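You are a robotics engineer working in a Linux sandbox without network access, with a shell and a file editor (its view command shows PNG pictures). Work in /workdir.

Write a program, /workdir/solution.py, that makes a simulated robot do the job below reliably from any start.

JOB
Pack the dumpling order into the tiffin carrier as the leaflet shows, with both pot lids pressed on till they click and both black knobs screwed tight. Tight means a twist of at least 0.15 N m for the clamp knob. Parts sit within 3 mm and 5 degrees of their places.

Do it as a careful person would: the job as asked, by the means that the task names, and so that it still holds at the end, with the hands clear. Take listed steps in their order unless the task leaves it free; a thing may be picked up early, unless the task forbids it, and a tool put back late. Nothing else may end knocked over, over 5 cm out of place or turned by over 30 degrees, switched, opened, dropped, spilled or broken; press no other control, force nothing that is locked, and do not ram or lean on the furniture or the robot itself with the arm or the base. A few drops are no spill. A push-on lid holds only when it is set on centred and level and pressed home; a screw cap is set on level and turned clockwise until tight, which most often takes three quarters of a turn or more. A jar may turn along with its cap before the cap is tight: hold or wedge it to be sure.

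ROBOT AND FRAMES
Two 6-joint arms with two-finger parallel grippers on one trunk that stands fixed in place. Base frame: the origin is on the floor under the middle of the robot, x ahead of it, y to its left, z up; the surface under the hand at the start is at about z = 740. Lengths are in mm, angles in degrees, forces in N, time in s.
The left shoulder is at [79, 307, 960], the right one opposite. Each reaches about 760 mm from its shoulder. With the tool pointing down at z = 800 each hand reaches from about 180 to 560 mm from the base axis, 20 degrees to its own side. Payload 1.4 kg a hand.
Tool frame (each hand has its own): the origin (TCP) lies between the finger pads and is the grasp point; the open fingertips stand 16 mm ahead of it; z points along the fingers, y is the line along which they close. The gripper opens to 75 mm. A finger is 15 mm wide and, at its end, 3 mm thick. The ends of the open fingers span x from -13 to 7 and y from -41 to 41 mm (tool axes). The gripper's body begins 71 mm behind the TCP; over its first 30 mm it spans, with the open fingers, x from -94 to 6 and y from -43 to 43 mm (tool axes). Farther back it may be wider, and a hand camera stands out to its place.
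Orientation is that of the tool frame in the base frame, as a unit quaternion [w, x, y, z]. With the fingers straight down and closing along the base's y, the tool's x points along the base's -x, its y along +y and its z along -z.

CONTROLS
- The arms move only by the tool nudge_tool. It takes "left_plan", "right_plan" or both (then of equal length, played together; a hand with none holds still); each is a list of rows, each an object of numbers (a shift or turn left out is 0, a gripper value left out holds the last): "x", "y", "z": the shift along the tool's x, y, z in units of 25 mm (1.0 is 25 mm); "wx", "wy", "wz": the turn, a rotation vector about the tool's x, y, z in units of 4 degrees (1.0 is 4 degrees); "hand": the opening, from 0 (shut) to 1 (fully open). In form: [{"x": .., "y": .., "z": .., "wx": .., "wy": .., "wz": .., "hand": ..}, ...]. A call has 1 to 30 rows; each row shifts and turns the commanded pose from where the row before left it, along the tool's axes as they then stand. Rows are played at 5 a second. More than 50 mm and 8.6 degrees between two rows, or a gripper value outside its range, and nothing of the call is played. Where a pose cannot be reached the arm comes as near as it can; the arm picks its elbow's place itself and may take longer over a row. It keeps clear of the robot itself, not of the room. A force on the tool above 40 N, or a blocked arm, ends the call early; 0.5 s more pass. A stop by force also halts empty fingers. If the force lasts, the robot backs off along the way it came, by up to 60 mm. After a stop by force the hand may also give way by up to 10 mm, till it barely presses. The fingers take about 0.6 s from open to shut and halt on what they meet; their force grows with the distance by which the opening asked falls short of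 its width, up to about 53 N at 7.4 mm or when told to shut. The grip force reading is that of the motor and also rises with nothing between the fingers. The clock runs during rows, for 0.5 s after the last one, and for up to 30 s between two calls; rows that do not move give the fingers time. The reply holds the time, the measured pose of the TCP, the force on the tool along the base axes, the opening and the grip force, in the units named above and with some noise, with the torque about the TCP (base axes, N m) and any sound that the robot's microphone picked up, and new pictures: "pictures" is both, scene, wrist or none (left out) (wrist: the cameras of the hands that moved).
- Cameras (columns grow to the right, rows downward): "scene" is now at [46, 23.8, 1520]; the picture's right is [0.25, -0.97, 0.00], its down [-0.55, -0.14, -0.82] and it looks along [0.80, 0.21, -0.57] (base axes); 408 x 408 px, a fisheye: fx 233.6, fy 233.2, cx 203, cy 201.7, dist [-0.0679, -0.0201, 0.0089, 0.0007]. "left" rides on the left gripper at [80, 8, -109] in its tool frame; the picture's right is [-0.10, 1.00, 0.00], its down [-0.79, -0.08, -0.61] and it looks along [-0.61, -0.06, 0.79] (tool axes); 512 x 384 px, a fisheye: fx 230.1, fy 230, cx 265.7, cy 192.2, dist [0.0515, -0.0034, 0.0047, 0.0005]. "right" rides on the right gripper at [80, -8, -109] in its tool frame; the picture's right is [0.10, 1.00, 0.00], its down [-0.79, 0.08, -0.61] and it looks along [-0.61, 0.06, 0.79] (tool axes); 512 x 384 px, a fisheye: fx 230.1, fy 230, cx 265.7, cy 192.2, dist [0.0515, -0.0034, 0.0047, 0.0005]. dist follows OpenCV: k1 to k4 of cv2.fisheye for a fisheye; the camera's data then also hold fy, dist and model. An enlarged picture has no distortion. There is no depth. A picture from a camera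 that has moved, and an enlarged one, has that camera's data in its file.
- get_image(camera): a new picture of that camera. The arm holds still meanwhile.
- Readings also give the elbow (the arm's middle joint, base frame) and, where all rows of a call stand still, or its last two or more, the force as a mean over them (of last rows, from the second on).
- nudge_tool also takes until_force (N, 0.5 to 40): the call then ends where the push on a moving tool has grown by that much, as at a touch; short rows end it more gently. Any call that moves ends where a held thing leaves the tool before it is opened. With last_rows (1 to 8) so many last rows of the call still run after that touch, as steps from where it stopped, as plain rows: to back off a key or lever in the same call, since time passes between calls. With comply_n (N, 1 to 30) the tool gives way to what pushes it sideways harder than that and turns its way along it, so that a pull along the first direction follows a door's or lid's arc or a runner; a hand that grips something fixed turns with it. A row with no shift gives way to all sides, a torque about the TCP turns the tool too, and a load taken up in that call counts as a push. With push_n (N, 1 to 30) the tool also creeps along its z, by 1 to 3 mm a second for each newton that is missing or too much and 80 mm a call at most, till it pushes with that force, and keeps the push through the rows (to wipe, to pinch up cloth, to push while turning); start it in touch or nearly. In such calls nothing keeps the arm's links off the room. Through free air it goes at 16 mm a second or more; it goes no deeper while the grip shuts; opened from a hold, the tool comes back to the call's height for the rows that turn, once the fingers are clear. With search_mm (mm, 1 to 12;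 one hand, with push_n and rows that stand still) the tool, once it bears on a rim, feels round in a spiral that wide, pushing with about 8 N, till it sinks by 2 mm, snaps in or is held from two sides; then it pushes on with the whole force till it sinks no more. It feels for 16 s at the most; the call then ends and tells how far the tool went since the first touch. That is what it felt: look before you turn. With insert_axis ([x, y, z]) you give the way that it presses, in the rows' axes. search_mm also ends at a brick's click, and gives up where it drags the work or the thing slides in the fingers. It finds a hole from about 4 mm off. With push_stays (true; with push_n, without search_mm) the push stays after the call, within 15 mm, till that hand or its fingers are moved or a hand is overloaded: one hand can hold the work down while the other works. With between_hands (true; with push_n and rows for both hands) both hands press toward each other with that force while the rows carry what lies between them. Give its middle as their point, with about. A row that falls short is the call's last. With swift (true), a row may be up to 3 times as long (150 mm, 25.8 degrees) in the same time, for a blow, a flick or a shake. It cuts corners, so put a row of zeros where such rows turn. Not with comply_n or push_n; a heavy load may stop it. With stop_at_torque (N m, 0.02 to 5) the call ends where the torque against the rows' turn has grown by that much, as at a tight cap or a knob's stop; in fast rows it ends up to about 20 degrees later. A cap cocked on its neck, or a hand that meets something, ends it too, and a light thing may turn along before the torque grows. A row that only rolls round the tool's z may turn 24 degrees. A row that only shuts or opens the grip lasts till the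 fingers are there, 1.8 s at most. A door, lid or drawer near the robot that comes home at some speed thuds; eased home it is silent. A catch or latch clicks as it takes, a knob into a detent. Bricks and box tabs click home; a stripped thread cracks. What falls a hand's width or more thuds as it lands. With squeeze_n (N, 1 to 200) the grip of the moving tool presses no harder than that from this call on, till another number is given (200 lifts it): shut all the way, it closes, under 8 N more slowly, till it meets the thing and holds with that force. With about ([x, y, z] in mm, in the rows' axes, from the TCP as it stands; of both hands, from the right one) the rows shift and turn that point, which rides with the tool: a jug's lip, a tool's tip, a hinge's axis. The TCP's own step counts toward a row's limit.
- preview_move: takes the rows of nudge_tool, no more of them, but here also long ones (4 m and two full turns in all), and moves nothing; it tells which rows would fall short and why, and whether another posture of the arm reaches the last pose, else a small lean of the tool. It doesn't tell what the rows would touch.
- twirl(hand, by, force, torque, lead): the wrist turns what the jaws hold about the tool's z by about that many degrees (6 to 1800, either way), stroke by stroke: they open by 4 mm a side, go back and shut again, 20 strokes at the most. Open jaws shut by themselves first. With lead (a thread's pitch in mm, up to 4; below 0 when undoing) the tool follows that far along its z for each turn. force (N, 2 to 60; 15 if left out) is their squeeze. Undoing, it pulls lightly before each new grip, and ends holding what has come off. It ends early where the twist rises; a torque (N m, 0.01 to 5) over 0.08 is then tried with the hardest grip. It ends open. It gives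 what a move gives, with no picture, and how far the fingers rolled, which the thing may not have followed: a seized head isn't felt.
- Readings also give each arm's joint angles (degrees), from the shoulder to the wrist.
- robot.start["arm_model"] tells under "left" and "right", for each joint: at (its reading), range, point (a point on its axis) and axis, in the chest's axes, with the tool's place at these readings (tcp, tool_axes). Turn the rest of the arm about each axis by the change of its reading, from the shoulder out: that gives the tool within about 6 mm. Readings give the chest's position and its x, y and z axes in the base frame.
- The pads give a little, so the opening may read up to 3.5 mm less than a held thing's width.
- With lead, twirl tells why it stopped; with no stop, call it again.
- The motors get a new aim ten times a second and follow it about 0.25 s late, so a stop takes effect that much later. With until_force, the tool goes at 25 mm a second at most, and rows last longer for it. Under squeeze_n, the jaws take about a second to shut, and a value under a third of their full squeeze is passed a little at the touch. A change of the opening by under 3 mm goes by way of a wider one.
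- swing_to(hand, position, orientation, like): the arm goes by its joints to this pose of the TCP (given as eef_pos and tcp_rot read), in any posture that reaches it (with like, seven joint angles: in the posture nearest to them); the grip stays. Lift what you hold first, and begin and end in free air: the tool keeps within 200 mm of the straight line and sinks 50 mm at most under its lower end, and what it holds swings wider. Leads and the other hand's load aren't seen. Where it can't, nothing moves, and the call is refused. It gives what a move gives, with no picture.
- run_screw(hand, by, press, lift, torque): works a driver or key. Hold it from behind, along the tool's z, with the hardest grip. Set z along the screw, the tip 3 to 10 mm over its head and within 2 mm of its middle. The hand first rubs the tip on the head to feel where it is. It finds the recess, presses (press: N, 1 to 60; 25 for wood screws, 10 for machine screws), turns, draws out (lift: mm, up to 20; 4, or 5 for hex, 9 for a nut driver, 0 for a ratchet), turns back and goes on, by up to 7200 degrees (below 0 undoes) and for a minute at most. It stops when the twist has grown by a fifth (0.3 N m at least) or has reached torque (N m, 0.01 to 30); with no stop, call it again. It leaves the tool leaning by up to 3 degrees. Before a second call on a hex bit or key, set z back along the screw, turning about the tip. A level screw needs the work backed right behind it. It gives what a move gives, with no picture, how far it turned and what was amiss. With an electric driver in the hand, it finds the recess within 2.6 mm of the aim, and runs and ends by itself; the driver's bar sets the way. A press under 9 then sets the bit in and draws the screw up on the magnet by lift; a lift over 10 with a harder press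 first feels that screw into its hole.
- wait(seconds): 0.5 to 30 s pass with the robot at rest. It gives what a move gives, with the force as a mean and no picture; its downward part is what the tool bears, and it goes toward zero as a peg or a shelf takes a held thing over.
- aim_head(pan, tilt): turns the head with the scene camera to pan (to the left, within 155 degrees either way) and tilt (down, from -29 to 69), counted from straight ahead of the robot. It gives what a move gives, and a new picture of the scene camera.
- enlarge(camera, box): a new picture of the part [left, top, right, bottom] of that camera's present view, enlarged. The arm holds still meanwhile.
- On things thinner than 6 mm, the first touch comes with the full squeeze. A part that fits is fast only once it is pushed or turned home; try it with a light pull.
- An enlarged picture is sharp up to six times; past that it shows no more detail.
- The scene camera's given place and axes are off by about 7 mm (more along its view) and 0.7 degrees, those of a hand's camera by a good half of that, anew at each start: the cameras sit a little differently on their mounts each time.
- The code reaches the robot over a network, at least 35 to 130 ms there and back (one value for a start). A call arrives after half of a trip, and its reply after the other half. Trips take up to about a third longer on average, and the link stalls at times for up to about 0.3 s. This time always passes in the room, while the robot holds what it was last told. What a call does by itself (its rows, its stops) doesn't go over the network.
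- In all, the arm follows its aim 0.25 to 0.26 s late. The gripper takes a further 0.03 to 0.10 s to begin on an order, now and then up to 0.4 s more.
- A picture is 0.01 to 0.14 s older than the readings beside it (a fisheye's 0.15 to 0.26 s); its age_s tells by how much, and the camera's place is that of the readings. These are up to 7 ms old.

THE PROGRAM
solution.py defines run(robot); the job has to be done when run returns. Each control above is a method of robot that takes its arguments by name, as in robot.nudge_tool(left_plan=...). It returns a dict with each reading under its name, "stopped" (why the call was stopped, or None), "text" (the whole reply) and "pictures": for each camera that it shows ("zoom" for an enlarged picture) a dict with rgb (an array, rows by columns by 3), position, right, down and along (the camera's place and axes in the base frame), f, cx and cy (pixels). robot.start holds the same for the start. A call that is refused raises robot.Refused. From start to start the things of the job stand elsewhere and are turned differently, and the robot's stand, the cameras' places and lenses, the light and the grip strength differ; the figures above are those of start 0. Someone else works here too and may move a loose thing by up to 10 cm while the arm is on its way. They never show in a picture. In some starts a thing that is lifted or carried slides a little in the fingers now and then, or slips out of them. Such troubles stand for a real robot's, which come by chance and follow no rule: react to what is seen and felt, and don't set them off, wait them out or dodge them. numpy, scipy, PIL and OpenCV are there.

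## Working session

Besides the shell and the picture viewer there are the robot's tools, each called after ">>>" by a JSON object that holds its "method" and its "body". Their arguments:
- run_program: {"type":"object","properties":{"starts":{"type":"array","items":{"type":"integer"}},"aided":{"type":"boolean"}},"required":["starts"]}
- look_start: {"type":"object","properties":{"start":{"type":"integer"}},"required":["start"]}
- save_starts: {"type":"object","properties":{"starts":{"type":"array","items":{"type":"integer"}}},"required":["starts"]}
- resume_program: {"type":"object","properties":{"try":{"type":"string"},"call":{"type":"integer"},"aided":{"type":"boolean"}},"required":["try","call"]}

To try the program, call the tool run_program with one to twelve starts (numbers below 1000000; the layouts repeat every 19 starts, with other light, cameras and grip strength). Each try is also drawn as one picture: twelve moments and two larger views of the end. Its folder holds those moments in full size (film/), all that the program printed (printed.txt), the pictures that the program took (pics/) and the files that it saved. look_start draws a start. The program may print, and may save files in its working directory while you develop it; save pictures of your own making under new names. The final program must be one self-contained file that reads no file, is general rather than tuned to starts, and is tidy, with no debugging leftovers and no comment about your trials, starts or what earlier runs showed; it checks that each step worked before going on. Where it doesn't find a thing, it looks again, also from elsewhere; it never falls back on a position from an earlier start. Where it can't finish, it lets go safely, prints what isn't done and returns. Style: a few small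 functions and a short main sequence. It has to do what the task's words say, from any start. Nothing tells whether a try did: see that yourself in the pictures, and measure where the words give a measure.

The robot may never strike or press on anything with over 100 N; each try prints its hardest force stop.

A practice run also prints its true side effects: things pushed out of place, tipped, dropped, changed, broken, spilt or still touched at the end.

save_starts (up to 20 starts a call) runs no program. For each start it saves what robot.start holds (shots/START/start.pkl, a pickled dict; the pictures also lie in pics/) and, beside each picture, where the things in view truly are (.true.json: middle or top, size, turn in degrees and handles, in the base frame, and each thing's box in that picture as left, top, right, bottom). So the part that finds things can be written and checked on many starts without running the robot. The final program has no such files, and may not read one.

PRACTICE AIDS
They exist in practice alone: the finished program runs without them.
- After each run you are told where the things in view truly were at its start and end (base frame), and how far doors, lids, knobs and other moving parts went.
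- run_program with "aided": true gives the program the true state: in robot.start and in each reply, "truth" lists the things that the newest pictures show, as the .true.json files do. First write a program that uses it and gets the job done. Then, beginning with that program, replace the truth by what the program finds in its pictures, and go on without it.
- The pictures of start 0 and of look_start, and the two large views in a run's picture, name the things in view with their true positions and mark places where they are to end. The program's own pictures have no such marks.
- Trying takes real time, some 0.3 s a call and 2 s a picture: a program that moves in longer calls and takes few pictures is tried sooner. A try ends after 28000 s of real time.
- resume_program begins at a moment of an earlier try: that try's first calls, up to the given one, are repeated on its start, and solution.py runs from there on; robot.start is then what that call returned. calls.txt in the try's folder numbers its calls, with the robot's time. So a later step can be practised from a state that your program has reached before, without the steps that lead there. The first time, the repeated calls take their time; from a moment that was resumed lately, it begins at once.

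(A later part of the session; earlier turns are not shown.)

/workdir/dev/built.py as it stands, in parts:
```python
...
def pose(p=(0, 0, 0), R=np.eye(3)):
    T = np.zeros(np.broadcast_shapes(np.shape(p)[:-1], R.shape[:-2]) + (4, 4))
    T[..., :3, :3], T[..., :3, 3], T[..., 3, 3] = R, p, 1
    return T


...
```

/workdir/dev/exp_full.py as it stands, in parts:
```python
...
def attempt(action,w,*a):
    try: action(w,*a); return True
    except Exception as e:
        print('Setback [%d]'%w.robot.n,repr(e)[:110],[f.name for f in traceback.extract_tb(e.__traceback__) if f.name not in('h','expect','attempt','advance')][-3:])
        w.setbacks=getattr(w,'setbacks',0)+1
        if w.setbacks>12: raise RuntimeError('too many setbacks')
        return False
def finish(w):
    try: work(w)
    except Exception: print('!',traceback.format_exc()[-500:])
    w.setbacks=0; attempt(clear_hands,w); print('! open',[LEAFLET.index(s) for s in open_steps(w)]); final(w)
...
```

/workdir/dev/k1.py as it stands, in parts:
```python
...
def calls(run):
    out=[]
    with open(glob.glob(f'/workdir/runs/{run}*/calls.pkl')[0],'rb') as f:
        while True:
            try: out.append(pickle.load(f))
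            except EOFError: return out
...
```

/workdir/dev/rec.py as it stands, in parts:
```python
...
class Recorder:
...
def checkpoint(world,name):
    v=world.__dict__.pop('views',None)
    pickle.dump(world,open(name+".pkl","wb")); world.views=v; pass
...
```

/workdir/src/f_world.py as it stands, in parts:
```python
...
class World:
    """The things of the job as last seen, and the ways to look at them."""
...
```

```bash
cd /workdir/dev; export OMP_NUM_THREADS=1 OPENBLAS_NUM_THREADS=1; cat s7.py; cat exp_full.py; cat > exp.py <<'E'
def experiment(robot):
    g=globals(); al0=g['align']; rng=np.random.default_rng(int(abs(robot.start['left_eef_pos'][0])*10))
    def al(w,a,holder,seat,height,tol,close=False):
        al0(w,a,holder,seat,height,tol,close)
        if a.held.kind=='parcel' and rng.random()<.7:
            d=rng.choice([-3.,3.]); a.pads.local=a.pads.local@pose((d,0,0)); print('   PUSHED',d)
    g['align']=al
    w=World(Recorder(robot)); attempt(get_ready,w); checkpoint(w,'ready'); finish(w)
E
cat mock.py | head -60; timeout 500 python3 mock.py 0 10 2>&1 | tail -5
```

```text
from v1 import *
def samples(pattern=sys.argv[1] if len(sys.argv)>1 else '02[7-9]_*'):
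    for run in sorted(glob.glob('/workdir/runs/'+pattern)):
        fs=sorted(glob.glob(run+'/*look_down.look'))
        if not fs: continue
        C={n:r for n,_,_,r,_ in calls(os.path.basename(run))}
        for f in fs:
            n=int(os.path.basename(f)[:4]); views,things,hid,hand=undump(f)
            aim=apply(hand.T,(55,0,75)); p=min([t for t in things if t.par and 'tin' in t.par],key=lambda t:norm(t.at-aim))
            tin=max([t for t in things if 'tin' in t.kind and t.par=='frame'],key=lambda t:t.at[2])
            T=C[n-2].get('truth') or []
            tt=[t for t in T if 'tin' in t['name'] and norm(t['centre']-tin.at-(0,0,18))<14]
            tp=[t for t in T if p.kind in t['name'].split()[-1] and norm(t['centre']-p.at-(0,0,9))<16]
            if not tt or not tp: continue
            R=rot(0,0,wrap(tt[0]['yaw']-yaw_of(tin.T),180)+yaw_of(tin.T))
            true=(np.array(tp[0]['centre'])-tt[0]['centre'])@R
            yield os.path.basename(run)[4:],n,views,things,hid,hand,p,tin,true[:2],tp[0]
if __name__=='__main__':
    for run,n,views,things,hid,hand,p,tin,true,tp in samples():
        est=apply(inv(tin.T),p.at)[:2]; eye=apply(inv(tin.T),views[0].camera.at)-apply(inv(tin.T),p.at)
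        print(run,n,p.kind,tin.kind,'est',fmt(est),'true',fmt(true),'err',fmt(est-true),'tilt',tp['tilt'],tp['foot_top_z'],'eye',fmt(eye))
hook()
import traceback
def attempt(action,w,*a):
    try: action(w,*a); return True
    except Exception as e:
        print('Setback [%d]'%w.robot.n,repr(e)[:110],[f.name for f in traceback.extract_tb(e.__traceback__) if f.name not in('h','expect','attempt','advance')][-3:])
        w.setbacks=getattr(w,'setbacks',0)+1
        if w.setbacks>12: raise RuntimeError('too many setbacks')
        return False
def finish(w):
    try: work(w)
    except Exception: print('!',traceback.format_exc()[-500:])
    w.setbacks=0; attempt(clear_hands,w); print('! open',[LEAFLET.index(s) for s in open_steps(w)]); final(w)
def experiment(robot):
    w=World(Recorder(robot)); attempt(get_ready,w); checkpoint(w,'ready'); finish(w)
"""whole sequence on an ideal robot, with the looks stubbed; random setbacks with a seed"""
from load import *
import load as L,random,traceback
W=pickle.load(open('/workdir/dev/worlds.pkl','rb'))
SLACK*=0
class Mock:
    class Refused(Exception): pass
    def __init__(s,k):
        s.start=pickle.load(open(f'/workdir/shots/{k}/start.pkl','rb')); s.n=0; s.rows=0; s.width={a:75 for a in SIDES}; s.tw=0
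        def rd(a): w,x,y,z=s.start[a+'_tcp_rot']; return pose(s.start[a+'_eef_pos'],Rotation.from_quat([x,y,z,w]).as_matrix())
        s.T={a:rd(a) for a in SIDES}
    def aim_head(s,**k): return s.start
    def reply(s,**k):
        s.n+=1; r=dict(stopped=None,heard=random.choice(['snap',None]),**k)
        for a in SIDES:
            x,y,z,w=Rotation.from_matrix(s.T[a][:3,:3]).as_quat(); r.update({a+'_tcp_rot':[w,x,y,z],a+'_eef_pos':s.T[a][:3,3],a+'_gripper_width':s.width[a],a+'_torque':[0,0,.4*(s.width[a]==25.7 and s.kt(a)>5.8)]})
        return r
    def kt(s,a): return max([v for k,v in s.w.turns.items() if (k.at[1]>0)==(a=='left')]+[0])
    def nudge_tool(s,**k):
        json.dumps(k)
        for a in SIDES:
            for ro in k.get(a+'_plan',[]):
                d=np.array([25*ro.get(c,0) for c in 'xyz']); t=np.array([4.*ro.get('w'+c,0) for c in 'xyz']); s.rows+=1
                assert norm(d)<=50 and norm(t)<=8.6 and 0<=ro.get('hand',0)<=1 and len(k[a+'_plan'])<=30
                s.T[a]=s.T[a]@pose(d,rot(t))
                if 'hand' in ro:
                    s.width[a]=ro['hand']*75
                    if ro['hand']==0 and 'squeeze_n' in k:
                        p=s.w.arms[a=='right'].hand.at[None]; t=min(s.w.things,key=lambda t:t.distance(p)[0]-10*(t.kind=='knob'))
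                        s.width[a]=5.8 if t.kind=='frame' else GRIPS.get(t.kind,TIN_GRIP)[1]
        r=s.reply()
        if 'stop_at_torque' in k and s.kt('left' if 'left_plan' in k else 'right')>5.3: r['stopped']='torque'
        return r
    def swing_to(s,**k): json.dumps(k); return s.reply()
def sim(arg):
    k,p=arg; random.seed(k); R=Mock(k); w=R.w=World(R); w.things=[Thing(kd,T) for kd,T in W[k][0]]; w.bounds=tuple(W[k][1:3]); w.ground=ndimage.maximum_filter(W[k][3],25); w.leeway=CELL*ndimage.distance_transform_edt(W[k][3]==TABLE)-6
    out=[]; L.print=lambda *a:out.append(' '.join(map(str,a))[9:]); gone=[]
    def look(w,a,free={},close=(),reach=6.):
        R.n+=1+len(close)+bool(close); v=(.1,100) if random.random()<p else (.8,100); return collections.defaultdict(lambda:v)
    f0=World.__dict__.get('f0',World.forget); World.f0=f0
    def forget(w,t): gone.append(t); f0(w,t)
    def survey(w): R.n+=10; w.things+=[Thing(t.kind,flat(*t.at[:2],TABLE,yaw_of(t.T))) for t in gone]; gone[:]=[]
    World.look,World.survey,World.forget=look,survey,forget; t0=time.time()
    try:
        play({arm: sweep(arm.q, PARKED, 5) for arm in w.arms}); work(w); clear_hands(w)
    except Exception: out.append(traceback.format_exc()[-700:])
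    print('s%d'%k,'calls',R.n,'rows',R.rows,'open',len(open_steps(w)),'%.0fs'%(time.time()-t0),out,flush=True)
if __name__=='__main__':
    multiprocessing.Pool(2).map(sim,[(int(s),float(sys.argv[1])) for s in sys.argv[2:] or range(19)],1)
s10 calls 752 rows 4668 open 0 26s []
```

```bash
cd /workdir/dev; (head -n -2 exp_full.py; cat exp.py) > t.txt; mv t.txt exp.py; cat exp.py; tail -3 xp.py
```

```text
hook()
import traceback
def attempt(action,w,*a):
    try: action(w,*a); return True
    except Exception as e:
        print('Setback [%d]'%w.robot.n,repr(e)[:110],[f.name for f in traceback.extract_tb(e.__traceback__) if f.name not in('h','expect','attempt','advance')][-3:])
        w.setbacks=getattr(w,'setbacks',0)+1
        if w.setbacks>12: raise RuntimeError('too many setbacks')
        return False
def finish(w):
    try: work(w)
    except Exception: print('!',traceback.format_exc()[-500:])
    w.setbacks=0; attempt(clear_hands,w); print('! open',[LEAFLET.index(s) for s in open_steps(w)]); final(w)
def experiment(robot):
    g=globals(); al0=g['align']; rng=np.random.default_rng(int(abs(robot.start['left_eef_pos'][0])*10))
    def al(w,a,holder,seat,height,tol,close=False):
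        al0(w,a,holder,seat,height,tol,close)
        if a.held.kind=='parcel' and rng.random()<.7:
            d=rng.choice([-3.,3.]); a.pads.local=a.pads.local@pose((d,0,0)); print('   PUSHED',d)
    g['align']=al
    w=World(Recorder(robot)); attempt(get_ready,w); checkpoint(w,'ready'); finish(w)
def state(a,tag,holder=None):
    r=a.reply; t=a.held
    print('   ',tag,'[%d]'%a.robot.n,'hand',fmt(a.hand.at),'F',r[a.side+'_wrist_force'],'M',r[a.side+'_torque'],'w',a.width,*([fmt((inv(holder.T)@t.T)[:3,3]),'tilt %.1f'%tilt_of(t.T)] if t and holder else []))
```

>>> {"method": "run_program", "body": {"starts": [124,126,128,129], "aided": true}}

```text
start 124: the program ran to its end; ended at 2079 s after 1226 calls; force stops 0; side effects: none; picture: runs/033_start124/film.png
truly, at the start (base frame, mm): carrier frame middle [624.0, 63.0, 815.0], turned -101.0 degrees; parcel tin middle [731.0, 417.0, 758.0], turned -91.0 degrees; steamed leaf parcel middle [460.0, 433.0, 748.0], turned -114.0 degrees; steamed leaf parcel middle [568.0, 528.0, 748.0], turned -86.0 degrees; steamed leaf parcel middle [480.0, 334.0, 748.0], turned 0.0 degrees; parcel tin middle [568.0, -170.0, 758.0], turned -91.0 degrees; steamed leaf parcel middle [454.0, 127.0, 748.0], turned 5.0 degrees; steamed leaf parcel middle [471.0, 55.0, 748.0], turned 85.0 degrees; steamed leaf parcel middle [435.0, -181.0, 748.0], turned -147.0 degrees; sauce tin middle [579.0, 320.0, 758.0], turned -86.0 degrees; sauce pot middle [482.0, 185.0, 751.0], turned -107.0 degrees; sauce pot middle [421.0, -371.0, 751.0], turned -178.0 degrees; chilli dish middle [413.0, -265.0, 750.0], turned 89.0 degrees; tin cover middle [683.0, -214.0, 747.0], turned -88.0 degrees; carrying handle middle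 [722.0, 137.0, 762.0], turned -95.0 degrees; sauce pot lid middle [437.0, -55.0, 745.0], turned 96.0 degrees
truly, at the end (base frame, mm): carrier frame middle [419.0, -3.0, 815.0], turned -89.0 degrees; parcel tin middle [419.0, -4.0, 765.0], turned 90.0 degrees; parcel tin middle [419.0, -4.0, 801.0], turned -90.0 degrees; sauce tin middle [419.0, -3.0, 837.0], turned -89.0 degrees; tin cover middle [420.0, -3.0, 862.0], turned -89.0 degrees; carrying handle middle [420.0, -3.0, 891.0], turned -89.0 degrees; clamp knob middle [418.0, 93.0, 881.0], turned -97.0 degrees; clamp knob middle [420.0, -99.0, 881.0], turned -85.0 degrees
! open []
t=2079 calls 1226

start 126: the program ran to its end; ended at 1890 s after 1102 calls; force stops 0; side effects: tiffin parcel4 broken; picture: runs/033_start126/film.png
truly, at the start (base frame, mm): carrier frame middle [578.0, 19.0, 815.0], turned -83.0 degrees; parcel tin middle [691.0, 314.0, 758.0], turned 141.0 degrees; steamed leaf parcel middle [508.0, 487.0, 748.0], turned -123.0 degrees; steamed leaf parcel middle [395.0, 336.0, 748.0], turned -18.0 degrees; steamed leaf parcel middle [399.0, 265.0, 748.0], turned 161.0 degrees; parcel tin middle [528.0, -245.0, 758.0], turned -87.0 degrees; steamed leaf parcel middle [410.0, 191.0, 748.0], turned -15.0 degrees; steamed leaf parcel middle [369.0, 92.0, 748.0], turned -88.0 degrees; steamed leaf parcel middle [355.0, -217.0, 748.0], turned 78.0 degrees; sauce tin middle [518.0, 280.0, 758.0], turned -92.0 degrees; sauce pot middle [376.0, -7.0, 751.0], turned -130.0 degrees; sauce pot middle [477.0, 77.0, 751.0], turned -24.0 degrees; chilli dish middle [403.0, -319.0, 750.0], turned 174.0 degrees; tin cover middle [638.0, -220.0, 747.0], turned -88.0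 degrees; carrying handle middle [669.0, 60.0, 762.0], turned -84.0 degrees; sauce pot lid middle [464.0, -439.0, 745.0], turned 80.0 degrees
truly, at the end (base frame, mm): carrier frame middle [381.0, -1.0, 815.0], turned -91.0 degrees; parcel tin middle [381.0, 0.0, 765.0], turned 89.0 degrees; parcel tin middle [381.0, -1.0, 801.0], turned 89.0 degrees; sauce tin middle [381.0, -1.0, 837.0], turned -91.0 degrees; tin cover middle [381.0, 0.0, 862.0], turned -91.0 degrees; carrying handle middle [382.0, -1.0, 891.0], turned -91.0 degrees; clamp knob middle [379.0, -97.0, 881.0], turned -141.0 degrees; clamp knob middle [382.0, 95.0, 881.0], turned 119.0 degrees
! open []
t=1890 calls 1102

start 128: the program ran to its end; ended at 1881 s after 1088 calls; force stops 0; side effects: none; picture: runs/033_start128/film.png
truly, at the start (base frame, mm): carrier frame middle [577.0, 18.0, 815.0], turned -86.0 degrees; parcel tin middle [725.0, 333.0, 758.0], turned -75.0 degrees; steamed leaf parcel middle [396.0, 435.0, 748.0], turned -61.0 degrees; steamed leaf parcel middle [387.0, 324.0, 748.0], turned 16.0 degrees; steamed leaf parcel middle [385.0, 258.0, 748.0], turned 6.0 degrees; parcel tin middle [522.0, -240.0, 758.0], turned -96.0 degrees; steamed leaf parcel middle [400.0, 195.0, 748.0], turned -10.0 degrees; steamed leaf parcel middle [424.0, 135.0, 748.0], turned 179.0 degrees; steamed leaf parcel middle [385.0, 19.0, 748.0], turned -2.0 degrees; sauce tin middle [518.0, 280.0, 758.0], turned -92.0 degrees; sauce pot middle [447.0, -78.0, 751.0], turned -150.0 degrees; sauce pot middle [366.0, -64.0, 751.0], turned -114.0 degrees; chilli dish middle [405.0, -206.0, 750.0], turned -50.0 degrees; tin cover middle [637.0, -242.0, 747.0],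 turned -92.0 degrees; carrying handle middle [662.0, 31.0, 762.0], turned -87.0 degrees; sauce pot lid middle [474.0, 51.0, 745.0], turned 94.0 degrees
truly, at the end (base frame, mm): carrier frame middle [377.0, -28.0, 815.0], turned -94.0 degrees; parcel tin middle [377.0, -29.0, 765.0], turned -94.0 degrees; parcel tin middle [378.0, -28.0, 801.0], turned -94.0 degrees; steamed leaf parcel middle [377.0, -27.0, 759.0], turned 177.0 degrees; steamed leaf parcel middle [374.0, -76.0, 759.0], turned -4.0 degrees; sauce tin middle [377.0, -27.0, 837.0], turned 86.0 degrees; tin cover middle [377.0, -27.0, 862.0], turned -94.0 degrees; carrying handle middle [378.0, -28.0, 891.0], turned -94.0 degrees; clamp knob middle [384.0, 68.0, 881.0], turned 162.0 degrees; clamp knob middle [371.0, -124.0, 881.0], turned 78.0 degrees
! open []
t=1881 calls 1088

start 129: the program ran to its end; ended at 1990 s after 1165 calls; force stops 0; side effects: none; picture: runs/033_start129/film.png
truly, at the start (base frame, mm): carrier frame middle [633.0, 96.0, 815.0], turned -86.0 degrees; parcel tin middle [744.0, 427.0, 758.0], turned 177.0 degrees; steamed leaf parcel middle [436.0, 506.0, 748.0], turned -101.0 degrees; steamed leaf parcel middle [546.0, 505.0, 748.0], turned 48.0 degrees; steamed leaf parcel middle [445.0, 287.0, 748.0], turned -160.0 degrees; parcel tin middle [554.0, -211.0, 758.0], turned 91.0 degrees; steamed leaf parcel middle [687.0, 276.0, 748.0], turned 68.0 degrees; steamed leaf parcel middle [446.0, 174.0, 748.0], turned -113.0 degrees; steamed leaf parcel middle [525.0, 137.0, 748.0], turned 88.0 degrees; sauce tin middle [571.0, 345.0, 758.0], turned -87.0 degrees; sauce pot middle [575.0, -62.0, 751.0], turned -62.0 degrees; sauce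 pot middle [522.0, 33.0, 751.0], turned 43.0 degrees; chilli dish middle [518.0, -385.0, 750.0], turned 79.0 degrees; tin cover middle [667.0, -169.0, 747.0], turned -91.0 degrees; carrying handle middle [731.0, 80.0, 762.0], turned -89.0 degrees; sauce pot lid middle [489.0, -48.0, 745.0], turned 120.0 degrees
truly, at the end (base frame, mm): carrier frame middle [420.0, 13.0, 815.0], turned -94.0 degrees; parcel tin middle [420.0, 14.0, 765.0], turned 86.0 degrees; parcel tin middle [421.0, 13.0, 801.0], turned 86.0 degrees; sauce tin middle [419.0, 14.0, 837.0], turned -94.0 degrees; tin cover middle [420.0, 14.0, 862.0], turned -94.0 degrees; carrying handle middle [420.0, 13.0, 891.0], turned -94.0 degrees; clamp knob middle [427.0, 109.0, 881.0], turned 64.0 degrees
! open []
t=1990 calls 1165
```

```bash
cd /workdir/runs; for r in 124 126 128 129; do echo == $r; grep -E "^-- over|^   off|PUSHED|^-- pick parcel|Setback" 033_start$r/log.txt | cut -c1-110 | awk '/^-- pick/{printf "\n%s", $0; next} /^-- over/{next} /^   off/{printf " | %s %s %s %s", $2,$3,$4,$5; next} {printf " %s", $0}'; echo; done; cd ../dev; export OMP_NUM_THREADS=1 OPENBLAS_NUM_THREADS=1; python3 s7.py '033_*' 2>&1 | awk '{print $1,$2,$3,$6,$7,$8,$9,$10,$11,$12,$13,$14,$15,$16}' | cut -c1-120
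```

```text
== 124

-- pick parcel [451.8 128.4 740.0 4.9] left cost 0.0 tilt 0 [0.0 0.0 23.5]
-- pick parcel [467.9 56.2 740.0 84.9] left cost 0.0 tilt 0 [0.0 0.0 23.5]
-- pick parcel [431.9 -179.4 740.0 33.6] right cost 0.0 tilt 0 [0.0 0.0 23.5]    PUSHED 3.0 | 2.4 [-1.0 2.2 0.8] | 1.2 [-1.2 -0.1 0.5]
-- pick parcel [420.3 228.0 740.0 44.7] left cost 1.0 tilt 0 [-14.0 0.0 23.5] | 2.3 [2.1 0.9 -1.2] | 2.2 [2.1 -0.8 -1.1] | 1.7 [-0.6 1.6 -1.1]
-- pick parcel [455.0 435.3 740.0 67.4] left cost 0.0 tilt 0 [0.0 0.0 23.5]    PUSHED 3.0 | 5.5 [1.3 5.3 -1.0] | 2.4 [-0.4 2.4 -0.3] | 0.5 [-0.2 -0.5 -0.8]
-- pick parcel [492.7 264.0 740.0 -89.3] left cost 1.0 tilt 0 [-14.0 0.0 23.5]    PUSHED 3.0 | 1.7 [-1.2 -1.2 -0.4]
-- pick parcel [475.8 336.9 740.0 -0.5] left cost 1.0 tilt 0 [-14.0 0.0 23.5]    PUSHED 3.0 | 2.5 [0.6 -2.5 -2.4] | 4.1 [-4.1 0.2 -0.4] | 0.5 [-0.3 -0.0 -0.9]
-- pick parcel [564.4 530.4 740.0 94.3] left cost 4.4 tilt 30 [-19.5 0.0 24.9]
-- pick parcel [486.3 481.0 740.0 1.0] left cost 0.4 tilt 10 [-1.9 0.0 24.5] | 1.3 [1.2 0.6 0.4] | 1.2 [1.2 -0.2 0.0] | 1.5 [1.0 1.1 0.0] | 0.8 [0.8 -0.2 0.0]
== 126

-- pick parcel [356.3 93.6 740.0 92.7] left cost 0.0 tilt 0 [0.0 0.0 23.5]
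-- pick parcel [342.5 -215.2 740.0 78.5] right cost 0.2 tilt 10 [-1.9 0.0 24.5] | 0.9 [0.4 0.8 0.2]
-- pick parcel [374.9 408.4 740.0 179.3] left cost 0.2 tilt 10 [-1.9 0.0 24.5]    PUSHED 3.0 | 2.1 [-0.1 -2.1 -0.4] | 1.6 [1.5 0.4 -0.1]
-- pick parcel [387.5 267.9 740.0 161.9] left cost 0.0 tilt 0 [0.0 0.0 23.5]    PUSHED 3.0 | 4.1 [-2.6 -3.1 -0.2] | 0.6 [0.5 -0.4 0.5]
-- pick parcel [396.6 191.6 740.0 165.1] left cost 1.0 tilt 0 [-14.0 0.0 23.5]    PUSHED 3.0 | 1.0 [-0.2 1.0 -0.1]
-- pick parcel [382.3 338.8 740.0 161.9] left cost 0.0 tilt 0 [0.0 0.0 23.5] | 0.3 [0.1 -0.0 0.4]
-- pick parcel [495.3 490.5 740.0 58.0] left cost 4.1 tilt 45 [-7.8 0.0 23.8]
-- pick parcel [494.8 460.7 740.0 -0.4] left cost 0.4 tilt 10 [-1.9 0.0 24.5]    PUSHED 3.0 | 4.0 [1.4 3.8 -0.1] | 1.7 [0.8 1.4 -1.2] | 1.9 [1.7 -0.8 -0.0] | 0.6 [0.5 -0.4 0.0] | 1.3 [1.1 0.8 0.0]
== 128

-- pick parcel [374.3 18.5 740.0 -3.4] right cost 0.0 tilt 0 [0.0 0.0 23.5]
-- pick parcel [436.1 -388.1 740.0 45.4] right cost 0.2 tilt 10 [1.9 0.0 24.5]    PUSHED -3.0 | 3.8 [-0.6 3.7 0.7] | 1.9 [1.9 0.3 0.2]
-- pick parcel [390.8 436.6 740.0 118.6] left cost 0.2 tilt 10 [-1.9 0.0 24.5]    PUSHED -3.0 | 1.8 [0.5 1.7 -0.7]
-- pick parcel [414.9 135.1 740.0 -1.6] left cost 0.0 tilt 0 [0.0 0.0 23.5]    PUSHED -3.0 | 2.6 [2.6 0.1 -0.3] | 1.7 [1.7 0.0 0.3]
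-- pick parcel [377.2 258.9 740.0 5.8] left cost 0.0 tilt 0 [0.0 0.0 23.5]    PUSHED 3.0 | 3.3 [-0.7 -3.3 0.8] | 2.9 [1.4 -2.5 -0.1] | 0.3 [0.3 0.1 -0.4]
-- pick parcel [379.8 326.5 740.0 14.7] left cost 0.2 tilt 10 [1.9 0.0 24.5]    PUSHED 3.0 | 3.3 [-2.6 -2.0 -0.1] | 0.6 [0.4 -0.4 -0.4]
-- pick parcel [392.1 194.0 740.0 169.9] left cost 0.0 tilt 0 [0.0 0.0 23.5]    PUSHED 3.0 | 0.5 [-0.4 0.4 -0.9] | 1.2 [-1.1 -0.5 0.0] | 1.5 [-1.0 -1.1 0.0] | 1.4 [-1.0 -1.1 0.0]
== 129

-- pick parcel [456.2 177.1 740.0 67.3] left cost 0.0 tilt 0 [0.0 0.0 23.5]
-- pick parcel [536.2 140.4 740.0 87.5] left cost 0.0 tilt 0 [0.0 0.0 23.5]
-- pick parcel [441.4 204.2 740.0 44.4] left cost 0.0 tilt 0 [0.0 0.0 23.5] | 1.6 [-0.8 -1.4 -0.1]
-- pick parcel [455.0 289.6 740.0 20.2] left cost 0.2 tilt 10 [1.9 0.0 24.5]    PUSHED -3.0 | 1.2 [0.6 1.0 -0.8]
-- pick parcel [465.3 360.9 740.0 179.8] left cost 0.0 tilt 0 [0.0 0.0 23.5] | 0.8 [-0.6 -0.5 -1.1]
-- pick parcel [555.5 509.3 740.0 47.7] left cost 1.0 tilt 20 [-3.8 0.0 24.9] | 0.5 [-0.5 0.3 0.6]
-- pick parcel [446.2 510.8 740.0 79.3] left cost 2.5 tilt 10 [-15.9 0.0 24.5] | 1.0 [-0.5 0.8 -0.0]
-- pick parcel [697.4 280.0 740.0 68.5] left cost 6.1 tilt 38 [-6.8 0.0 24.4]
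-- pick parcel [515.1 222.5 740.0 -45.1] left cost 0.0 tilt 0 [0.0 0.0 23.5]    PUSHED 3.0 | 1.8 [-1.4 -1.1 -0.7] | 1.3 [0.3 1.2 0.0] | 1.1 [-0.7 0.8 -0.0] | 1.3 [-1.1 0.7 -0.0]
start124 245 parcel est [-51.0 2.2] true [-51.0 0.1] err [-0.0 2.1] tilt 0
start124 260 parcel est [-51.2 -0.1] true [-51.0 -1.9] err [-0.2 1.8] tilt 0
start124 292 parcel est [52.1 0.9] true [52.0 0.9] err [0.1 0.0] tilt 0
start124 306 parcel est [52.1 -0.8] true [52.0 -1.1] err [0.1 0.3] tilt 0
start124 322 parcel est [49.4 1.6] true [49.0 1.9] err [0.4 -0.3] tilt 0
start124 349 parcel est [1.3 5.3] true [1.9 5.0] err [-0.6 0.3] tilt 0
start124 368 parcel est [-0.4 2.4] true [-1.0 2.0] err [0.6 0.4] tilt 0
start124 382 parcel est [-0.2 -0.5] true [-1.0 -1.0] err [0.8 0.5] tilt 0
start124 461 parcel est [-51.2 -1.2] true [-51.0 -0.9] err [-0.2 -0.3] tilt 0
start124 489 parcel est [50.6 -2.5] true [50.0 -2.1] err [0.5 -0.3] tilt 0
start124 505 parcel est [45.9 0.2] true [47.0 0.8] err [-1.1 -0.6] tilt 0
start124 522 parcel est [49.7 -0.0] true [50.0 0.9] err [-0.3 -0.9] tilt 0
start124 576 parcel est [1.2 0.6] true [1.0 1.0] err [0.2 -0.4] tilt 0
start124 659 dish est [1.2 -0.2] true [1.0 -0.0] err [0.2 -0.2] tilt 0
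start124 688 pot est [-54.0 1.1] true [-54.0 1.0] err [-0.0 0.1] tilt 0
start124 715 pot est [55.8 -0.2] true [56.0 -0.0] err [-0.2 -0.2] tilt 0
start126 227 parcel est [-49.6 0.8] true [-50.0 1.0] err [0.4 -0.2] tilt 0
start126 259 parcel est [49.9 -2.1] true [50.0 -2.0] err [-0.1 -0.1] tilt 0
start126 277 parcel est [51.5 0.4] true [50.0 1.0] err [1.5 -0.6] tilt 0
start126 308 parcel est [-2.6 -3.1] true [-3.0 -3.0] err [0.4 -0.1] tilt 0
start126 325 parcel est [0.5 -0.4] true [-1.0 -0.0] err [1.5 -0.4] tilt 0
start126 400 parcel est [-50.2 1.0] true [-50.0 1.0] err [-0.2 0.0] tilt 0
start126 422 parcel est [50.1 -0.0] true [51.0 -0.0] err [-0.9 -0.0] tilt 0
start126 470 parcel est [1.4 3.8] true [2.0 4.0] err [-0.6 -0.2] tilt 0
start126 487 parcel est [0.8 1.4] true [1.0 2.0] err [-0.2 -0.6] tilt 0
start126 549 dish est [1.7 -0.8] true [1.0 -1.0] err [0.7 0.2] tilt 0
start126 576 pot est [-54.5 -0.4] true [-54.0 -1.0] err [-0.5 0.6] tilt 0
start126 599 pot est [56.1 0.8] true [56.0 1.0] err [0.1 -0.2] tilt 0
start128 237 parcel est [-50.6 3.7] true [-50.9 3.9] err [0.3 -0.2] tilt 0
start128 253 parcel est [-48.1 0.3] true [-48.0 0.8] err [-0.1 -0.5] tilt 0
start128 284 parcel est [50.5 1.7] true [52.0 2.1] err [-1.5 -0.4] tilt 0
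start128 319 parcel est [2.6 0.1] true [2.0 1.0] err [0.5 -0.8] tilt 0
start128 334 parcel est [1.7 0.0] true [2.0 1.0] err [-0.3 -0.9] tilt 0
start128 408 parcel est [-50.7 -3.3] true [-51.0 -4.0] err [0.3 0.7] tilt 0
start128 422 parcel est [-48.6 -2.5] true [-48.0 -2.0] err [-0.6 -0.5] tilt 0
start128 440 parcel est [-49.7 0.1] true [-50.0 1.0] err [0.3 -0.9] tilt 0
start128 463 parcel est [47.4 -2.0] true [47.0 -1.8] err [0.5 -0.2] tilt 0
start128 477 parcel est [50.4 -0.4] true [51.0 0.1] err [-0.6 -0.5] tilt 0
start128 499 parcel est [-0.4 0.4] true [0.0 1.0] err [-0.4 -0.6] tilt 0
start128 580 dish est [-1.1 -0.5] true [-2.0 -1.0] err [0.9 0.5] tilt 0
start128 600 pot est [-56.0 -1.1] true [-56.0 -0.0] err [-0.0 -1.1] tilt 0
start128 623 pot est [54.0 -1.1] true [54.0 -0.0] err [0.0 -1.1] tilt 0
start129 246 parcel est [-50.8 -1.4] true [-51.0 -2.0] err [0.2 0.6] tilt 0
start129 277 parcel est [50.6 1.0] true [51.0 2.0] err [-0.4 -1.0] tilt 0
start129 315 parcel est [-0.6 -0.5] true [-1.0 -0.0] err [0.4 -0.5] tilt 0
start129 399 parcel est [-50.5 0.3] true [-51.0 -0.0] err [0.5 0.3] tilt 0
start129 437 parcel est [49.5 0.8] true [49.0 2.0] err [0.5 -1.2] tilt 0
start129 477 parcel est [-1.4 -1.1] true [-2.0 -1.0] err [0.6 -0.1] tilt 0
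start129 543 dish est [0.3 1.2] true [0.0 2.0] err [0.3 -0.8] tilt 0
start129 583 pot est [-55.7 0.8] true [-56.0 1.0] err [0.3 -0.2] tilt 0
start129 614 pot est [53.9 0.7] true [54.0 1.1] err [-0.1 -0.3] tilt 0
```

```bash
cd /workdir/dev; export OMP_NUM_THREADS=1 OPENBLAS_NUM_THREADS=1; cat > j2.py <<'E'
from load import *
C=calls('033_start126'); keys=collections.Counter()
for n,name,kw,r,_ in C:
    for t in r.get('truth') or []:
        if 'parcel' in t['name'] and 'tin' not in t['name']: keys.update(t.keys())
print(keys)
for n,name,kw,r,_ in C:
    if n>520: break
    if name in('nudge_tool','swing_to'):
        s='left' if 'left_plan' in kw or kw.get('hand')=='left' else 'right'
        F=r[s+'_wrist_force']
        if norm(F)>4 or (r[s+'_gripper_force']>4.5 ): print(n,s[0],len(kw.get(s+'_plan',[])),'sq',kw.get('squeeze_n'),'pos',r[s+'_eef_pos'],'F',F,'w',r[s+'_gripper_width'],'gf',r[s+'_gripper_force'],r.get('heard'))
E
python3 j2.py | cut -c1-150; grep -n -E "^== step|^-- pick|^-- lies|width|let go" ../runs/033_start126/log.txt | head -75 | cut -c1-150
```

```text
Counter({'name': 6612, 'centre': 6612, 'size': 6612, 'yaw': 6612, 'tilt': 6612, 'foot_top_z': 6612})
57 r 2 sq 25 pos [373.7, -9.4, 764.7] F [1.8, 1.4, -0.4] w 36.8 gf 22.8 None
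58 r 6 sq None pos [376.1, -7.8, 798.6] F [0.9, 0.3, -1.3] w 36.8 gf 22.4 None
60 r 30 sq None pos [434.1, -172.2, 793.3] F [0.3, 0.6, -0.9] w 36.8 gf 22.2 None
62 r 7 sq None pos [435.0, -173.1, 769.1] F [0.2, 0.0, 0.0] w 36.8 gf 22.9 None
63 r 6 sq None pos [438.1, -172.4, 770.0] F [0.3, 0.3, 1.3] w 36.8 gf 22.7 None
64 r 5 sq None pos [437.0, -173.1, 760.5] F [0.6, 0.7, 0.5] w 36.8 gf 22.9 None
77 l 2 sq 25 pos [474.6, 89.4, 762.3] F [0.6, -0.1, 0.8] w 36.8 gf 22.6 None
78 l 7 sq None pos [475.1, 90.5, 812.1] F [0.3, -1.0, -1.3] w 36.8 gf 22.6 None
80 l 30 sq None pos [471.7, 154.6, 794.2] F [1.0, -1.3, 0.0] w 36.8 gf 22.6 None
81 l 2 sq None pos [471.7, 154.7, 794.2] F [0.0, 0.2, -1.0] w 36.8 gf 22.5 None
83 l 7 sq None pos [473.0, 155.0, 772.2] F [0.4, -0.4, -0.4] w 36.8 gf 22.7 None
84 l 5 sq None pos [474.1, 154.4, 764.1] F [0.7, 0.1, 2.2] w 36.8 gf 22.8 None
97 r 2 sq 40 pos [380.7, -75.8, 758.7] F [0.3, 1.3, -0.4] w 24.4 gf 34.9 None
98 r 6 sq None pos [384.3, -74.3, 792.9] F [-0.4, 0.2, -1.4] w 24.4 gf 34.9 None
100 r 21 sq None pos [456.7, -360.4, 785.4] F [0.9, 0.0, -0.2] w 24.4 gf 34.4 None
102 r 6 sq None pos [457.4, -359.6, 767.3] F [0.4, -0.3, 0.6] w 24.4 gf 35.2 None
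103 r 5 sq None pos [456.5, -360.1, 757.6] F [0.7, 0.6, 0.2] w 24.4 gf 35.1 None
114 r 2 sq 40 pos [465.6, -76.7, 757.7] F [3.2, 1.2, 0.9] w 24.5 gf 35.0 None
115 r 6 sq None pos [466.2, -76.8, 791.6] F [-1.0, -0.6, -1.6] w 24.5 gf 34.2 None
117 r 13 sq None pos [469.8, -139.8, 798.3] F [-0.5, -0.7, -0.8] w 24.5 gf 34.6 None
119 r 7 sq None pos [467.8, -138.9, 765.5] F [-0.5, 0.2, -0.3] w 24.5 gf 34.4 None
120 r 5 sq None pos [468.3, -138.9, 756.0] F [0.0, -0.1, -0.3] w 24.5 gf 34.3 None
138 l 2 sq 200 pos [568.6, 115.9, 849.4] F [-1.0, 0.6, -0.7] w 5.3 gf 59.2 None
139 r 2 sq 200 pos [587.4, -79.1, 849.9] F [1.7, 0.1, 1.4] w 5.5 gf 58.7 None
140 l 21 sq None pos [377.9, 100.6, 851.3] F [0.7, -1.0, -1.4] w 5.3 gf 59.0 None
141 l 7 sq None pos [380.9, 99.9, 849.4] F [-0.5, 0.8, 0.9] w 5.3 gf 59.4 None
159 l 2 sq 200 pos [670.2, 278.7, 758.4] F [0.2, 0.5, -0.1] w 2.5 gf 59.1 None
160 l 6 sq None pos [661.9, 279.2, 777.9] F [-1.0, 0.1, -2.3] w 2.5 gf 58.8 None
162 l 30 sq None pos [340.9, 7.0, 918.9] F [1.4, -0.1, -0.1] w 2.5 gf 59.0 None
163 l 3 sq None pos [340.7, 6.8, 919.1] F [0.5, 0.0, -1.9] w 2.5 gf 58.8 None
165 l 7 sq None pos [341.1, 5.7, 897.2] F [-0.3, -1.2, -0.4] w 2.5 gf 58.7 None
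166 l 6 sq None pos [340.0, 4.2, 897.6] F [1.6, -1.5, -1.3] w 2.5 gf 58.6 None
171 l 6 sq None pos [338.7, 3.0, 895.6] F [0.4, 0.1, -1.3] w 2.5 gf 59.2 None
176 l 8 sq None pos [340.1, 3.9, 890.3] F [-1.5, 0.8, 1.9] w 2.5 gf 58.9 None
177 l 27 sq None pos [340.3, 4.6, 886.2] F [0.4, -0.9, -1.8] w 2.5 gf 58.5 None
178 l 5 sq None pos [338.6, 4.0, 883.3] F [0.5, -1.5, -0.9] w 2.5 gf 58.7 None
183 l 10 sq None pos [337.6, 4.6, 843.7] F [-1.3, 0.4, -1.1] w 2.5 gf 58.9 None
185 l 11 sq None pos [338.5, 4.5, 799.2] F [-0.6, 0.2, 0.0] w 2.5 gf 58.9 None
187 l 7 sq None pos [337.8, 4.9, 779.4] F [-0.7, 0.1, -1.1] w 2.5 gf 58.8 None
189 l 5 sq None pos [338.6, 3.1, 772.1] F [-1.0, 0.3, 0.6] w 2.5 gf 59.2 None
268 l 6 sq None pos [378.8, 50.4, 780.3] F [-0.3, 0.0, 0.5] w 18.9 gf 7.3 None
269 l 6 sq None pos [379.4, 50.4, 779.4] F [0.5, 0.3, 0.6] w 18.9 gf 7.0 None
270 l 6 sq None pos [378.7, 51.0, 779.0] F [-0.4, 0.4, 0.3] w 18.9 gf 6.6 None
271 l 6 sq None pos [377.4, 51.4, 778.8] F [-0.3, 0.6, 1.2] w 18.9 gf 7.0 None
316 l 2 sq 3 pos [387.2, -0.4, 774.0] F [0.1, -0.6, 1.5] w 22.5 gf 4.6 None
317 l 6 sq None pos [384.7, 3.8, 773.5] F [0.0, -0.3, 3.7] w 22.7 gf 5.1 None
318 l 6 sq None pos [384.2, 3.9, 773.0] F [-0.3, -0.3, 2.6] w 22.7 gf 5.0 None
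319 l 6 sq None pos [384.1, 3.4, 773.1] F [0.1, 0.2, 2.9] w 22.7 gf 5.4 None
337 r 2 sq 200 pos [484.5, -250.8, 767.4] F [0.4, 0.2, 1.7] w 2.7 gf 58.3 None
338 r 6 sq None pos [481.6, -250.9, 795.5] F [-1.3, -0.5, -1.4] w 2.7 gf 58.9 None
340 r 30 sq None pos [391.3, -65.0, 941.0] F [0.8, 0.3, -1.6] w 2.7 gf 59.4 None
341 r 12 sq None pos [419.9, -2.2, 925.3] F [0.0, -0.8, -2.5] w 2.7 gf 58.5 None
343 r 7 sq None pos [419.3, -0.5, 899.6] F [0.6, 0.1, -1.3] w 2.7 gf 58.2 None
344 r 6 sq None pos [420.9, 0.7, 899.6] F [0.0, -0.6, -0.7] w 2.7 gf 59.2 None
345 r 6 sq None pos [419.4, -1.4, 896.6] F [-3.0, -1.4, -1.2] w 2.7 gf 59.0 None
346 r 6 sq None pos [420.5, 0.1, 902.2] F [0.7, 0.5, -1.6] w 2.7 gf 59.2 None
351 r 7 sq None pos [421.1, 0.3, 901.7] F [-1.0, -0.6, -2.6] w 2.7 gf 58.9 None
352 r 6 sq None pos [421.1, -0.6, 900.2] F [0.2, 0.3, -1.4] w 2.7 gf 59.1 None
357 r 8 sq None pos [421.4, -0.2, 886.6] F [-0.3, -0.2, -1.3] w 2.7 gf 58.8 None
362 r 11 sq None pos [421.1, 0.5, 846.6] F [-0.1, 0.3, -1.3] w 2.7 gf 59.4 None
364 r 8 sq None pos [421.0, 0.7, 820.1] F [0.0, -0.1, -1.6] w 2.7 gf 59.1 None
366 r 5 sq None pos [420.4, 0.9, 813.0] F [1.6, -0.1, 1.4] w 2.7 gf 59.4 None
381 l 2 sq 3 pos [420.4, 188.1, 761.3] F [0.4, 0.3, 1.3] w 21.6 gf 7.1 None
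382 l 6 sq None pos [423.2, 187.5, 795.4] F [-0.1, -0.8, -0.4] w 21.6 gf 7.5 None
384 l 24 sq None pos [390.3, 53.0, 855.1] F [-1.0, 1.4, -0.8] w 21.6 gf 7.1 None
386 l 8 sq None pos [389.6, 55.6, 817.5] F [0.0, 0.7, 0.6] w 21.6 gf 7.1 None
387 l 6 sq None pos [393.2, 54.0, 820.2] F [-0.5, 0.6, 0.7] w 21.6 gf 7.0 None
388 l 6 sq None pos [393.1, 53.5, 821.4] F [-0.1, -0.6, 0.1] w 21.6 gf 7.1 None
389 l 6 sq None pos [392.3, 53.5, 819.3] F [-0.4, 1.2, 0.2] w 21.6 gf 7.3 None
391 l 6 sq None pos [393.3, 53.0, 821.7] F [0.3, 0.7, -0.2] w 21.6 gf 6.7 None
392 l 6 sq None pos [391.5, 52.0, 821.5] F [-0.1, 0.0, 1.4] w 21.6 gf 6.8 None
394 l 5 sq None pos [392.3, 52.0, 810.8] F [-0.4, 0.2, 0.8] w 21.7 gf 7.5 None
407 l 2 sq 3 pos [393.2, 336.1, 759.9] F [-0.1, 0.3, -0.7] w 22.5 gf 4.7 None
408 l 6 sq None pos [394.5, 335.8, 794.3] F [-0.5, 0.4, -0.8] w 22.7 gf 4.9 None
410 l 25 sq None pos [380.4, -46.4, 861.1] F [0.3, -0.1, -0.1] w 22.7 gf 5.5 None
412 l 8 sq None pos [380.8, -44.5, 819.8] F [-0.9, 0.8, -0.1] w 22.7 gf 5.3 None
414 l 6 sq None pos [380.8, -43.5, 821.8] F [0.1, 0.0, 0.0] w 22.7 gf 5.4 None
416 l 5 sq None pos [379.9, -43.8, 810.8] F [-0.7, -0.7, 0.1] w 22.7 gf 5.1 None
463 l 2 sq 3 pos [382.1, 6.4, 807.2] F [-1.2, 0.0, 0.9] w 21.8 gf 5.8 None
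464 l 3 sq None pos [384.1, 4.5, 813.4] F [-0.2, -0.5, -0.1] w 21.8 gf 6.4 None
482 l 2 sq 200 pos [381.7, 4.9, 809.0] F [0.4, 0.4, 4.2] w 32.5 gf 0.0 None
496 l 2 sq 200 pos [472.7, 287.1, 762.9] F [-1.4, 0.3, 1.2] w 2.7 gf 59.0 None
497 l 6 sq None pos [469.2, 287.6, 794.3] F [0.1, -0.3, -1.8] w 2.7 gf 58.8 None
499 l 24 sq None pos [339.0, 12.8, 914.9] F [2.3, -1.7, -1.1] w 2.7 gf 58.8 None
501 l 6 sq None pos [339.1, 10.4, 899.1] F [1.5, -1.3, -1.5] w 2.7 gf 59.4 None
502 l 6 sq None pos [339.5, 11.9, 900.3] F [0.1, -0.7, -1.4] w 2.7 gf 58.6 None
503 l 6 sq None pos [339.6, 12.3, 899.9] F [-0.3, 0.4, -2.4] w 2.7 gf 59.2 None
508 l 6 sq None pos [339.3, 12.0, 897.3] F [0.7, -1.2, -0.9] w 2.7 gf 59.2 None
513 l 8 sq None pos [339.3, 12.0, 884.9] F [0.1, -0.3, -1.1] w 2.7 gf 58.7 None
518 l 9 sq None pos [339.5, 11.7, 849.4] F [0.3, 0.0, -1.5] w 2.7 gf 58.6 None
520 l 5 sq None pos [339.1, 11.7, 846.8] F [1.1, -1.4, 0.6] w 2.7 gf 59.3 None
6:-- pick parcel [356.3 93.6 740.0 92.7] left cost 0.0 tilt 0 [0.0 0.0 23.5]
11:   width 23.8
14:    let go [44] hand [375.1 408.4 761.8] F [0.3, 0.2, 1.2] M [0.0, 0.0, -0.07] w 23.8 [375.6 408.3 740.1] tilt 0.2
16:-- lies parcel [375.8 407.6 740.0 179.3] world [375.8 407.6 740.0 179.3]
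17:-- pick pot [363.1 -4.4 740.0 -0.2] right cost 0.0 tilt 0 [0.0 0.0 25.0]
22:   width 36.8
25:    let go [64] hand [423.8 -170.3 763.8] F [0.6, 0.7, 0.5] M [-0.02, 0.0, 0.01] w 36.8 [422.9 -168.6 740.4] tilt 0.3
27:-- lies pot [421.7 -168.1 740.0 120.0] world [421.7 -168.1 740.0 120.0]
28:-- pick pot [464.1 79.8 740.0 0.1] left cost 0.0 tilt 0 [0.0 0.0 25.0]
33:   width 36.8
36:    let go [84] hand [459.9 154.4 762.9] F [0.7, 0.1, 2.2] M [0.04, 0.0, -0.04] w 36.8 [459.7 153.9 740.1] tilt 0.2
38:-- lies pot [459.9 154.1 740.0 150.0] world [459.9 154.1 740.0 150.0]
39:-- pick knob [370.4 -72.4 740.0 -0.2] right cost 0.0 tilt 0 [0.0 0.0 19.5]
44:   width 24.4
47:    let go [103] hand [444.2 -358.7 757.6] F [0.7, 0.6, 0.2] M [0.0, -0.02, -0.03] w 24.4 [445.8 -359.7 739.4] tilt 0.2
49:-- lies knob [445.5 -358.1 740.0 -30.0] world [445.5 -358.1 740.0 -30.0]
50:-- pick knob [455.6 -75.7 740.0 0.0] right cost 0.0 tilt 0 [0.0 0.0 19.5]
55:   width 24.5
58:    let go [120] hand [455.5 -134.7 756.3] F [0.0, -0.1, -0.3] M [-0.02, 0.06, -0.01] w 24.5 [458.3 -133.4 739.1] tilt 0.5
60:-- lies knob [458.1 -134.0 740.0 30.0] world [458.1 -134.0 740.0 30.0]
72:== step 0 blue tin 0 [147] t=264
73:-- pick blue tin [676.7 315.1 740.0 141.3] left cost 1.9 tilt 37 [-4.8 41.0 28.4]
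79:   width 2.5
89:    let go [189] hand [327.5 -3.5 776.3] F [-1.0, 0.3, 0.6] M [-0.05, 0.04, -0.01] w 2.5 [-1.5 1.4 7.4] tilt 0.1
92:-- lies blue tin [0.0 0.0 7.0 0.0] world [368.1 1.3 747.0 89.8]
93:== step 1 parcel -50.0 [194] t=329
94:-- pick parcel [342.5 -215.2 740.0 78.5] right cost 0.2 tilt 10 [-1.9 0.0 24.5]
100:   width 24.1
106:    let go [221] hand [369.6 -48.4 773.0] F [1.3, 0.8, 1.5] M [-0.04, -0.03, 0.02] w 24.1 [-50.6 0.6 5.2] tilt 0.2
109:-- lies parcel [-49.6 0.8 4.0 90.2] world [366.6 -48.4 751.0 -179.5]
110:== step 2 parcel 50.0 [227] t=389
111:-- pick parcel [374.9 408.4 740.0 179.3] left cost 0.2 tilt 10 [-1.9 0.0 24.5]
117:   width 24.2
124:    let go [253] hand [367.4 49.3 772.8] F [-0.5, 0.2, 0.3] M [-0.02, 0.07, -0.01] w 24.2 [49.1 -1.1 5.0] tilt 7.8
134:-- lies parcel [51.5 0.4 4.0 89.6] world [366.9 51.9 751.0 179.7]
135:== step 3 parcel 0.0 [277] t=472
136:-- pick parcel [387.5 267.9 740.0 161.9] left cost 0.0 tilt 0 [0.0 0.0 23.5]
142:   width 24.5
151:    let go [302] hand [370.6 -2.0 771.7] F [-0.7, 1.3, 0.0] M [-0.01, 0.02, 0.0] w 24.5 [-2.9 -1.2 5.9] tilt 0.3
162:-- lies parcel [0.5 -0.4 4.0 90.5] world [367.2 1.0 751.0 -179.3]
163:== step 4 yellow tin 0 [325] t=550
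164:-- pick yellow tin [514.8 -242.4 740.0 92.7] right cost 0.8 tilt 20 [-3.1 41.0 27.5]
170:   width 2.7
181:    let go [366] hand [406.6 3.2 812.7] F [1.6, -0.1, 1.4] M [-0.19, 0.07, 0.04] w 2.7 [0.6 0.1 43.1] tilt 0.2
184:-- lies yellow tin [0.0 0.0 43.0 180.0] world [366.8 1.2 783.0 -89.8]
185:== step 5 parcel -50.0 [371] t=615
186:-- pick parcel [396.6 191.6 740.0 165.1] left cost 1.0 tilt 0 [-14.0 0.0 23.5]
192:   width 21.6
199:    let go [394] hand [379.0 48.3 809.9] F [-0.4, 0.2, 0.8] M [0.01, 0.04, 0.01] w 21.7 [-49.6 -2.5 4.5] tilt 7.8
202:-- lies parcel [-50.2 1.0 4.0 -90.4] world [368.4 50.5 787.0 179.8]
203:== step 6 parcel 50.0 [400] t=667
204:-- pick parcel [382.3 338.8 740.0 161.9] left cost 0.0 tilt 0 [0.0 0.0 23.5]
209:   width 22.7
215:    let go [416] hand [365.3 -46.0 808.3] F [-0.7, -0.7, 0.1] M [0.04, 0.02, -0.01] w 22.7 [49.8 -0.7 3.7] tilt 5.8
218:-- lies parcel [50.1 -0.0 4.0 -89.6] world [366.9 -49.3 787.0 -179.5]
219:== step 7 parcel 0.0 [422] t=701
221:-- pick parcel [495.3 490.5 740.0 58.0] left cost 4.1 tilt 45 [-7.8 0.0 23.8]
226:   width 23.4
229:    let go [435] hand [491.9 458.6 766.6] F [-1.4, 0.2, 0.2] M [-0.03, 0.0, 0.01] w 23.4 [496.0 457.9 741.5] tilt 0.2
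231:-- lies parcel [494.8 460.7 740.0 -0.4] world [494.8 460.7 740.0 -0.4]
232:== step 7 parcel 0.0 [438] t=736
233:-- pick parcel [494.8 460.7 740.0 -0.4] left cost 0.4 tilt 10 [-1.9 0.0 24.5]
239:   width 24.1
246:    let go [461] hand [366.8 2.4 807.1] F [-1.2, -0.4, 2.4] M [-0.03, -0.04, 0.04] w 24.1 [-0.3 0.1 4.3] tilt 0.3
256:-- lies parcel [0.8 1.4 4.0 88.8] world [368.7 0.2 787.0 -1.0]
257:== step 8 red tin 0 [487] t=818
258:-- pick red tin [505.2 280.8 740.0 87.9] left cost 0.0 tilt 0 [0.0 41.0 27.0]
264:   width 2.7
272:    let go [520] hand [327.3 1.4 843.8] F [1.1, -1.4, 0.6] M [0.14, 0.08, -0.01] w 2.7 [-1.3 0.1 80.7] tilt 0.6
275:-- lies red tin [0.0 0.0 79.0 0.0] world [367.1 1.0 819.0 90.0]
276:== step 9 dish 0 [525] t=860
277:-- pick dish [390.5 -318.2 740.0 -0.1] right cost 0.0 tilt 0 [0.0 0.0 25.0]
282:   width 33.6
286:    let go [543] hand [367.6 1.0 847.3] F [0.8, 1.0, 3.9] M [-0.06, 0.03, -0.02] w 33.6 [0.3 -0.1 5.8] tilt 0.2
289:-- lies dish [1.7 -0.8 4.0 45.0] world [367.8 3.2 823.0 134.4]
```

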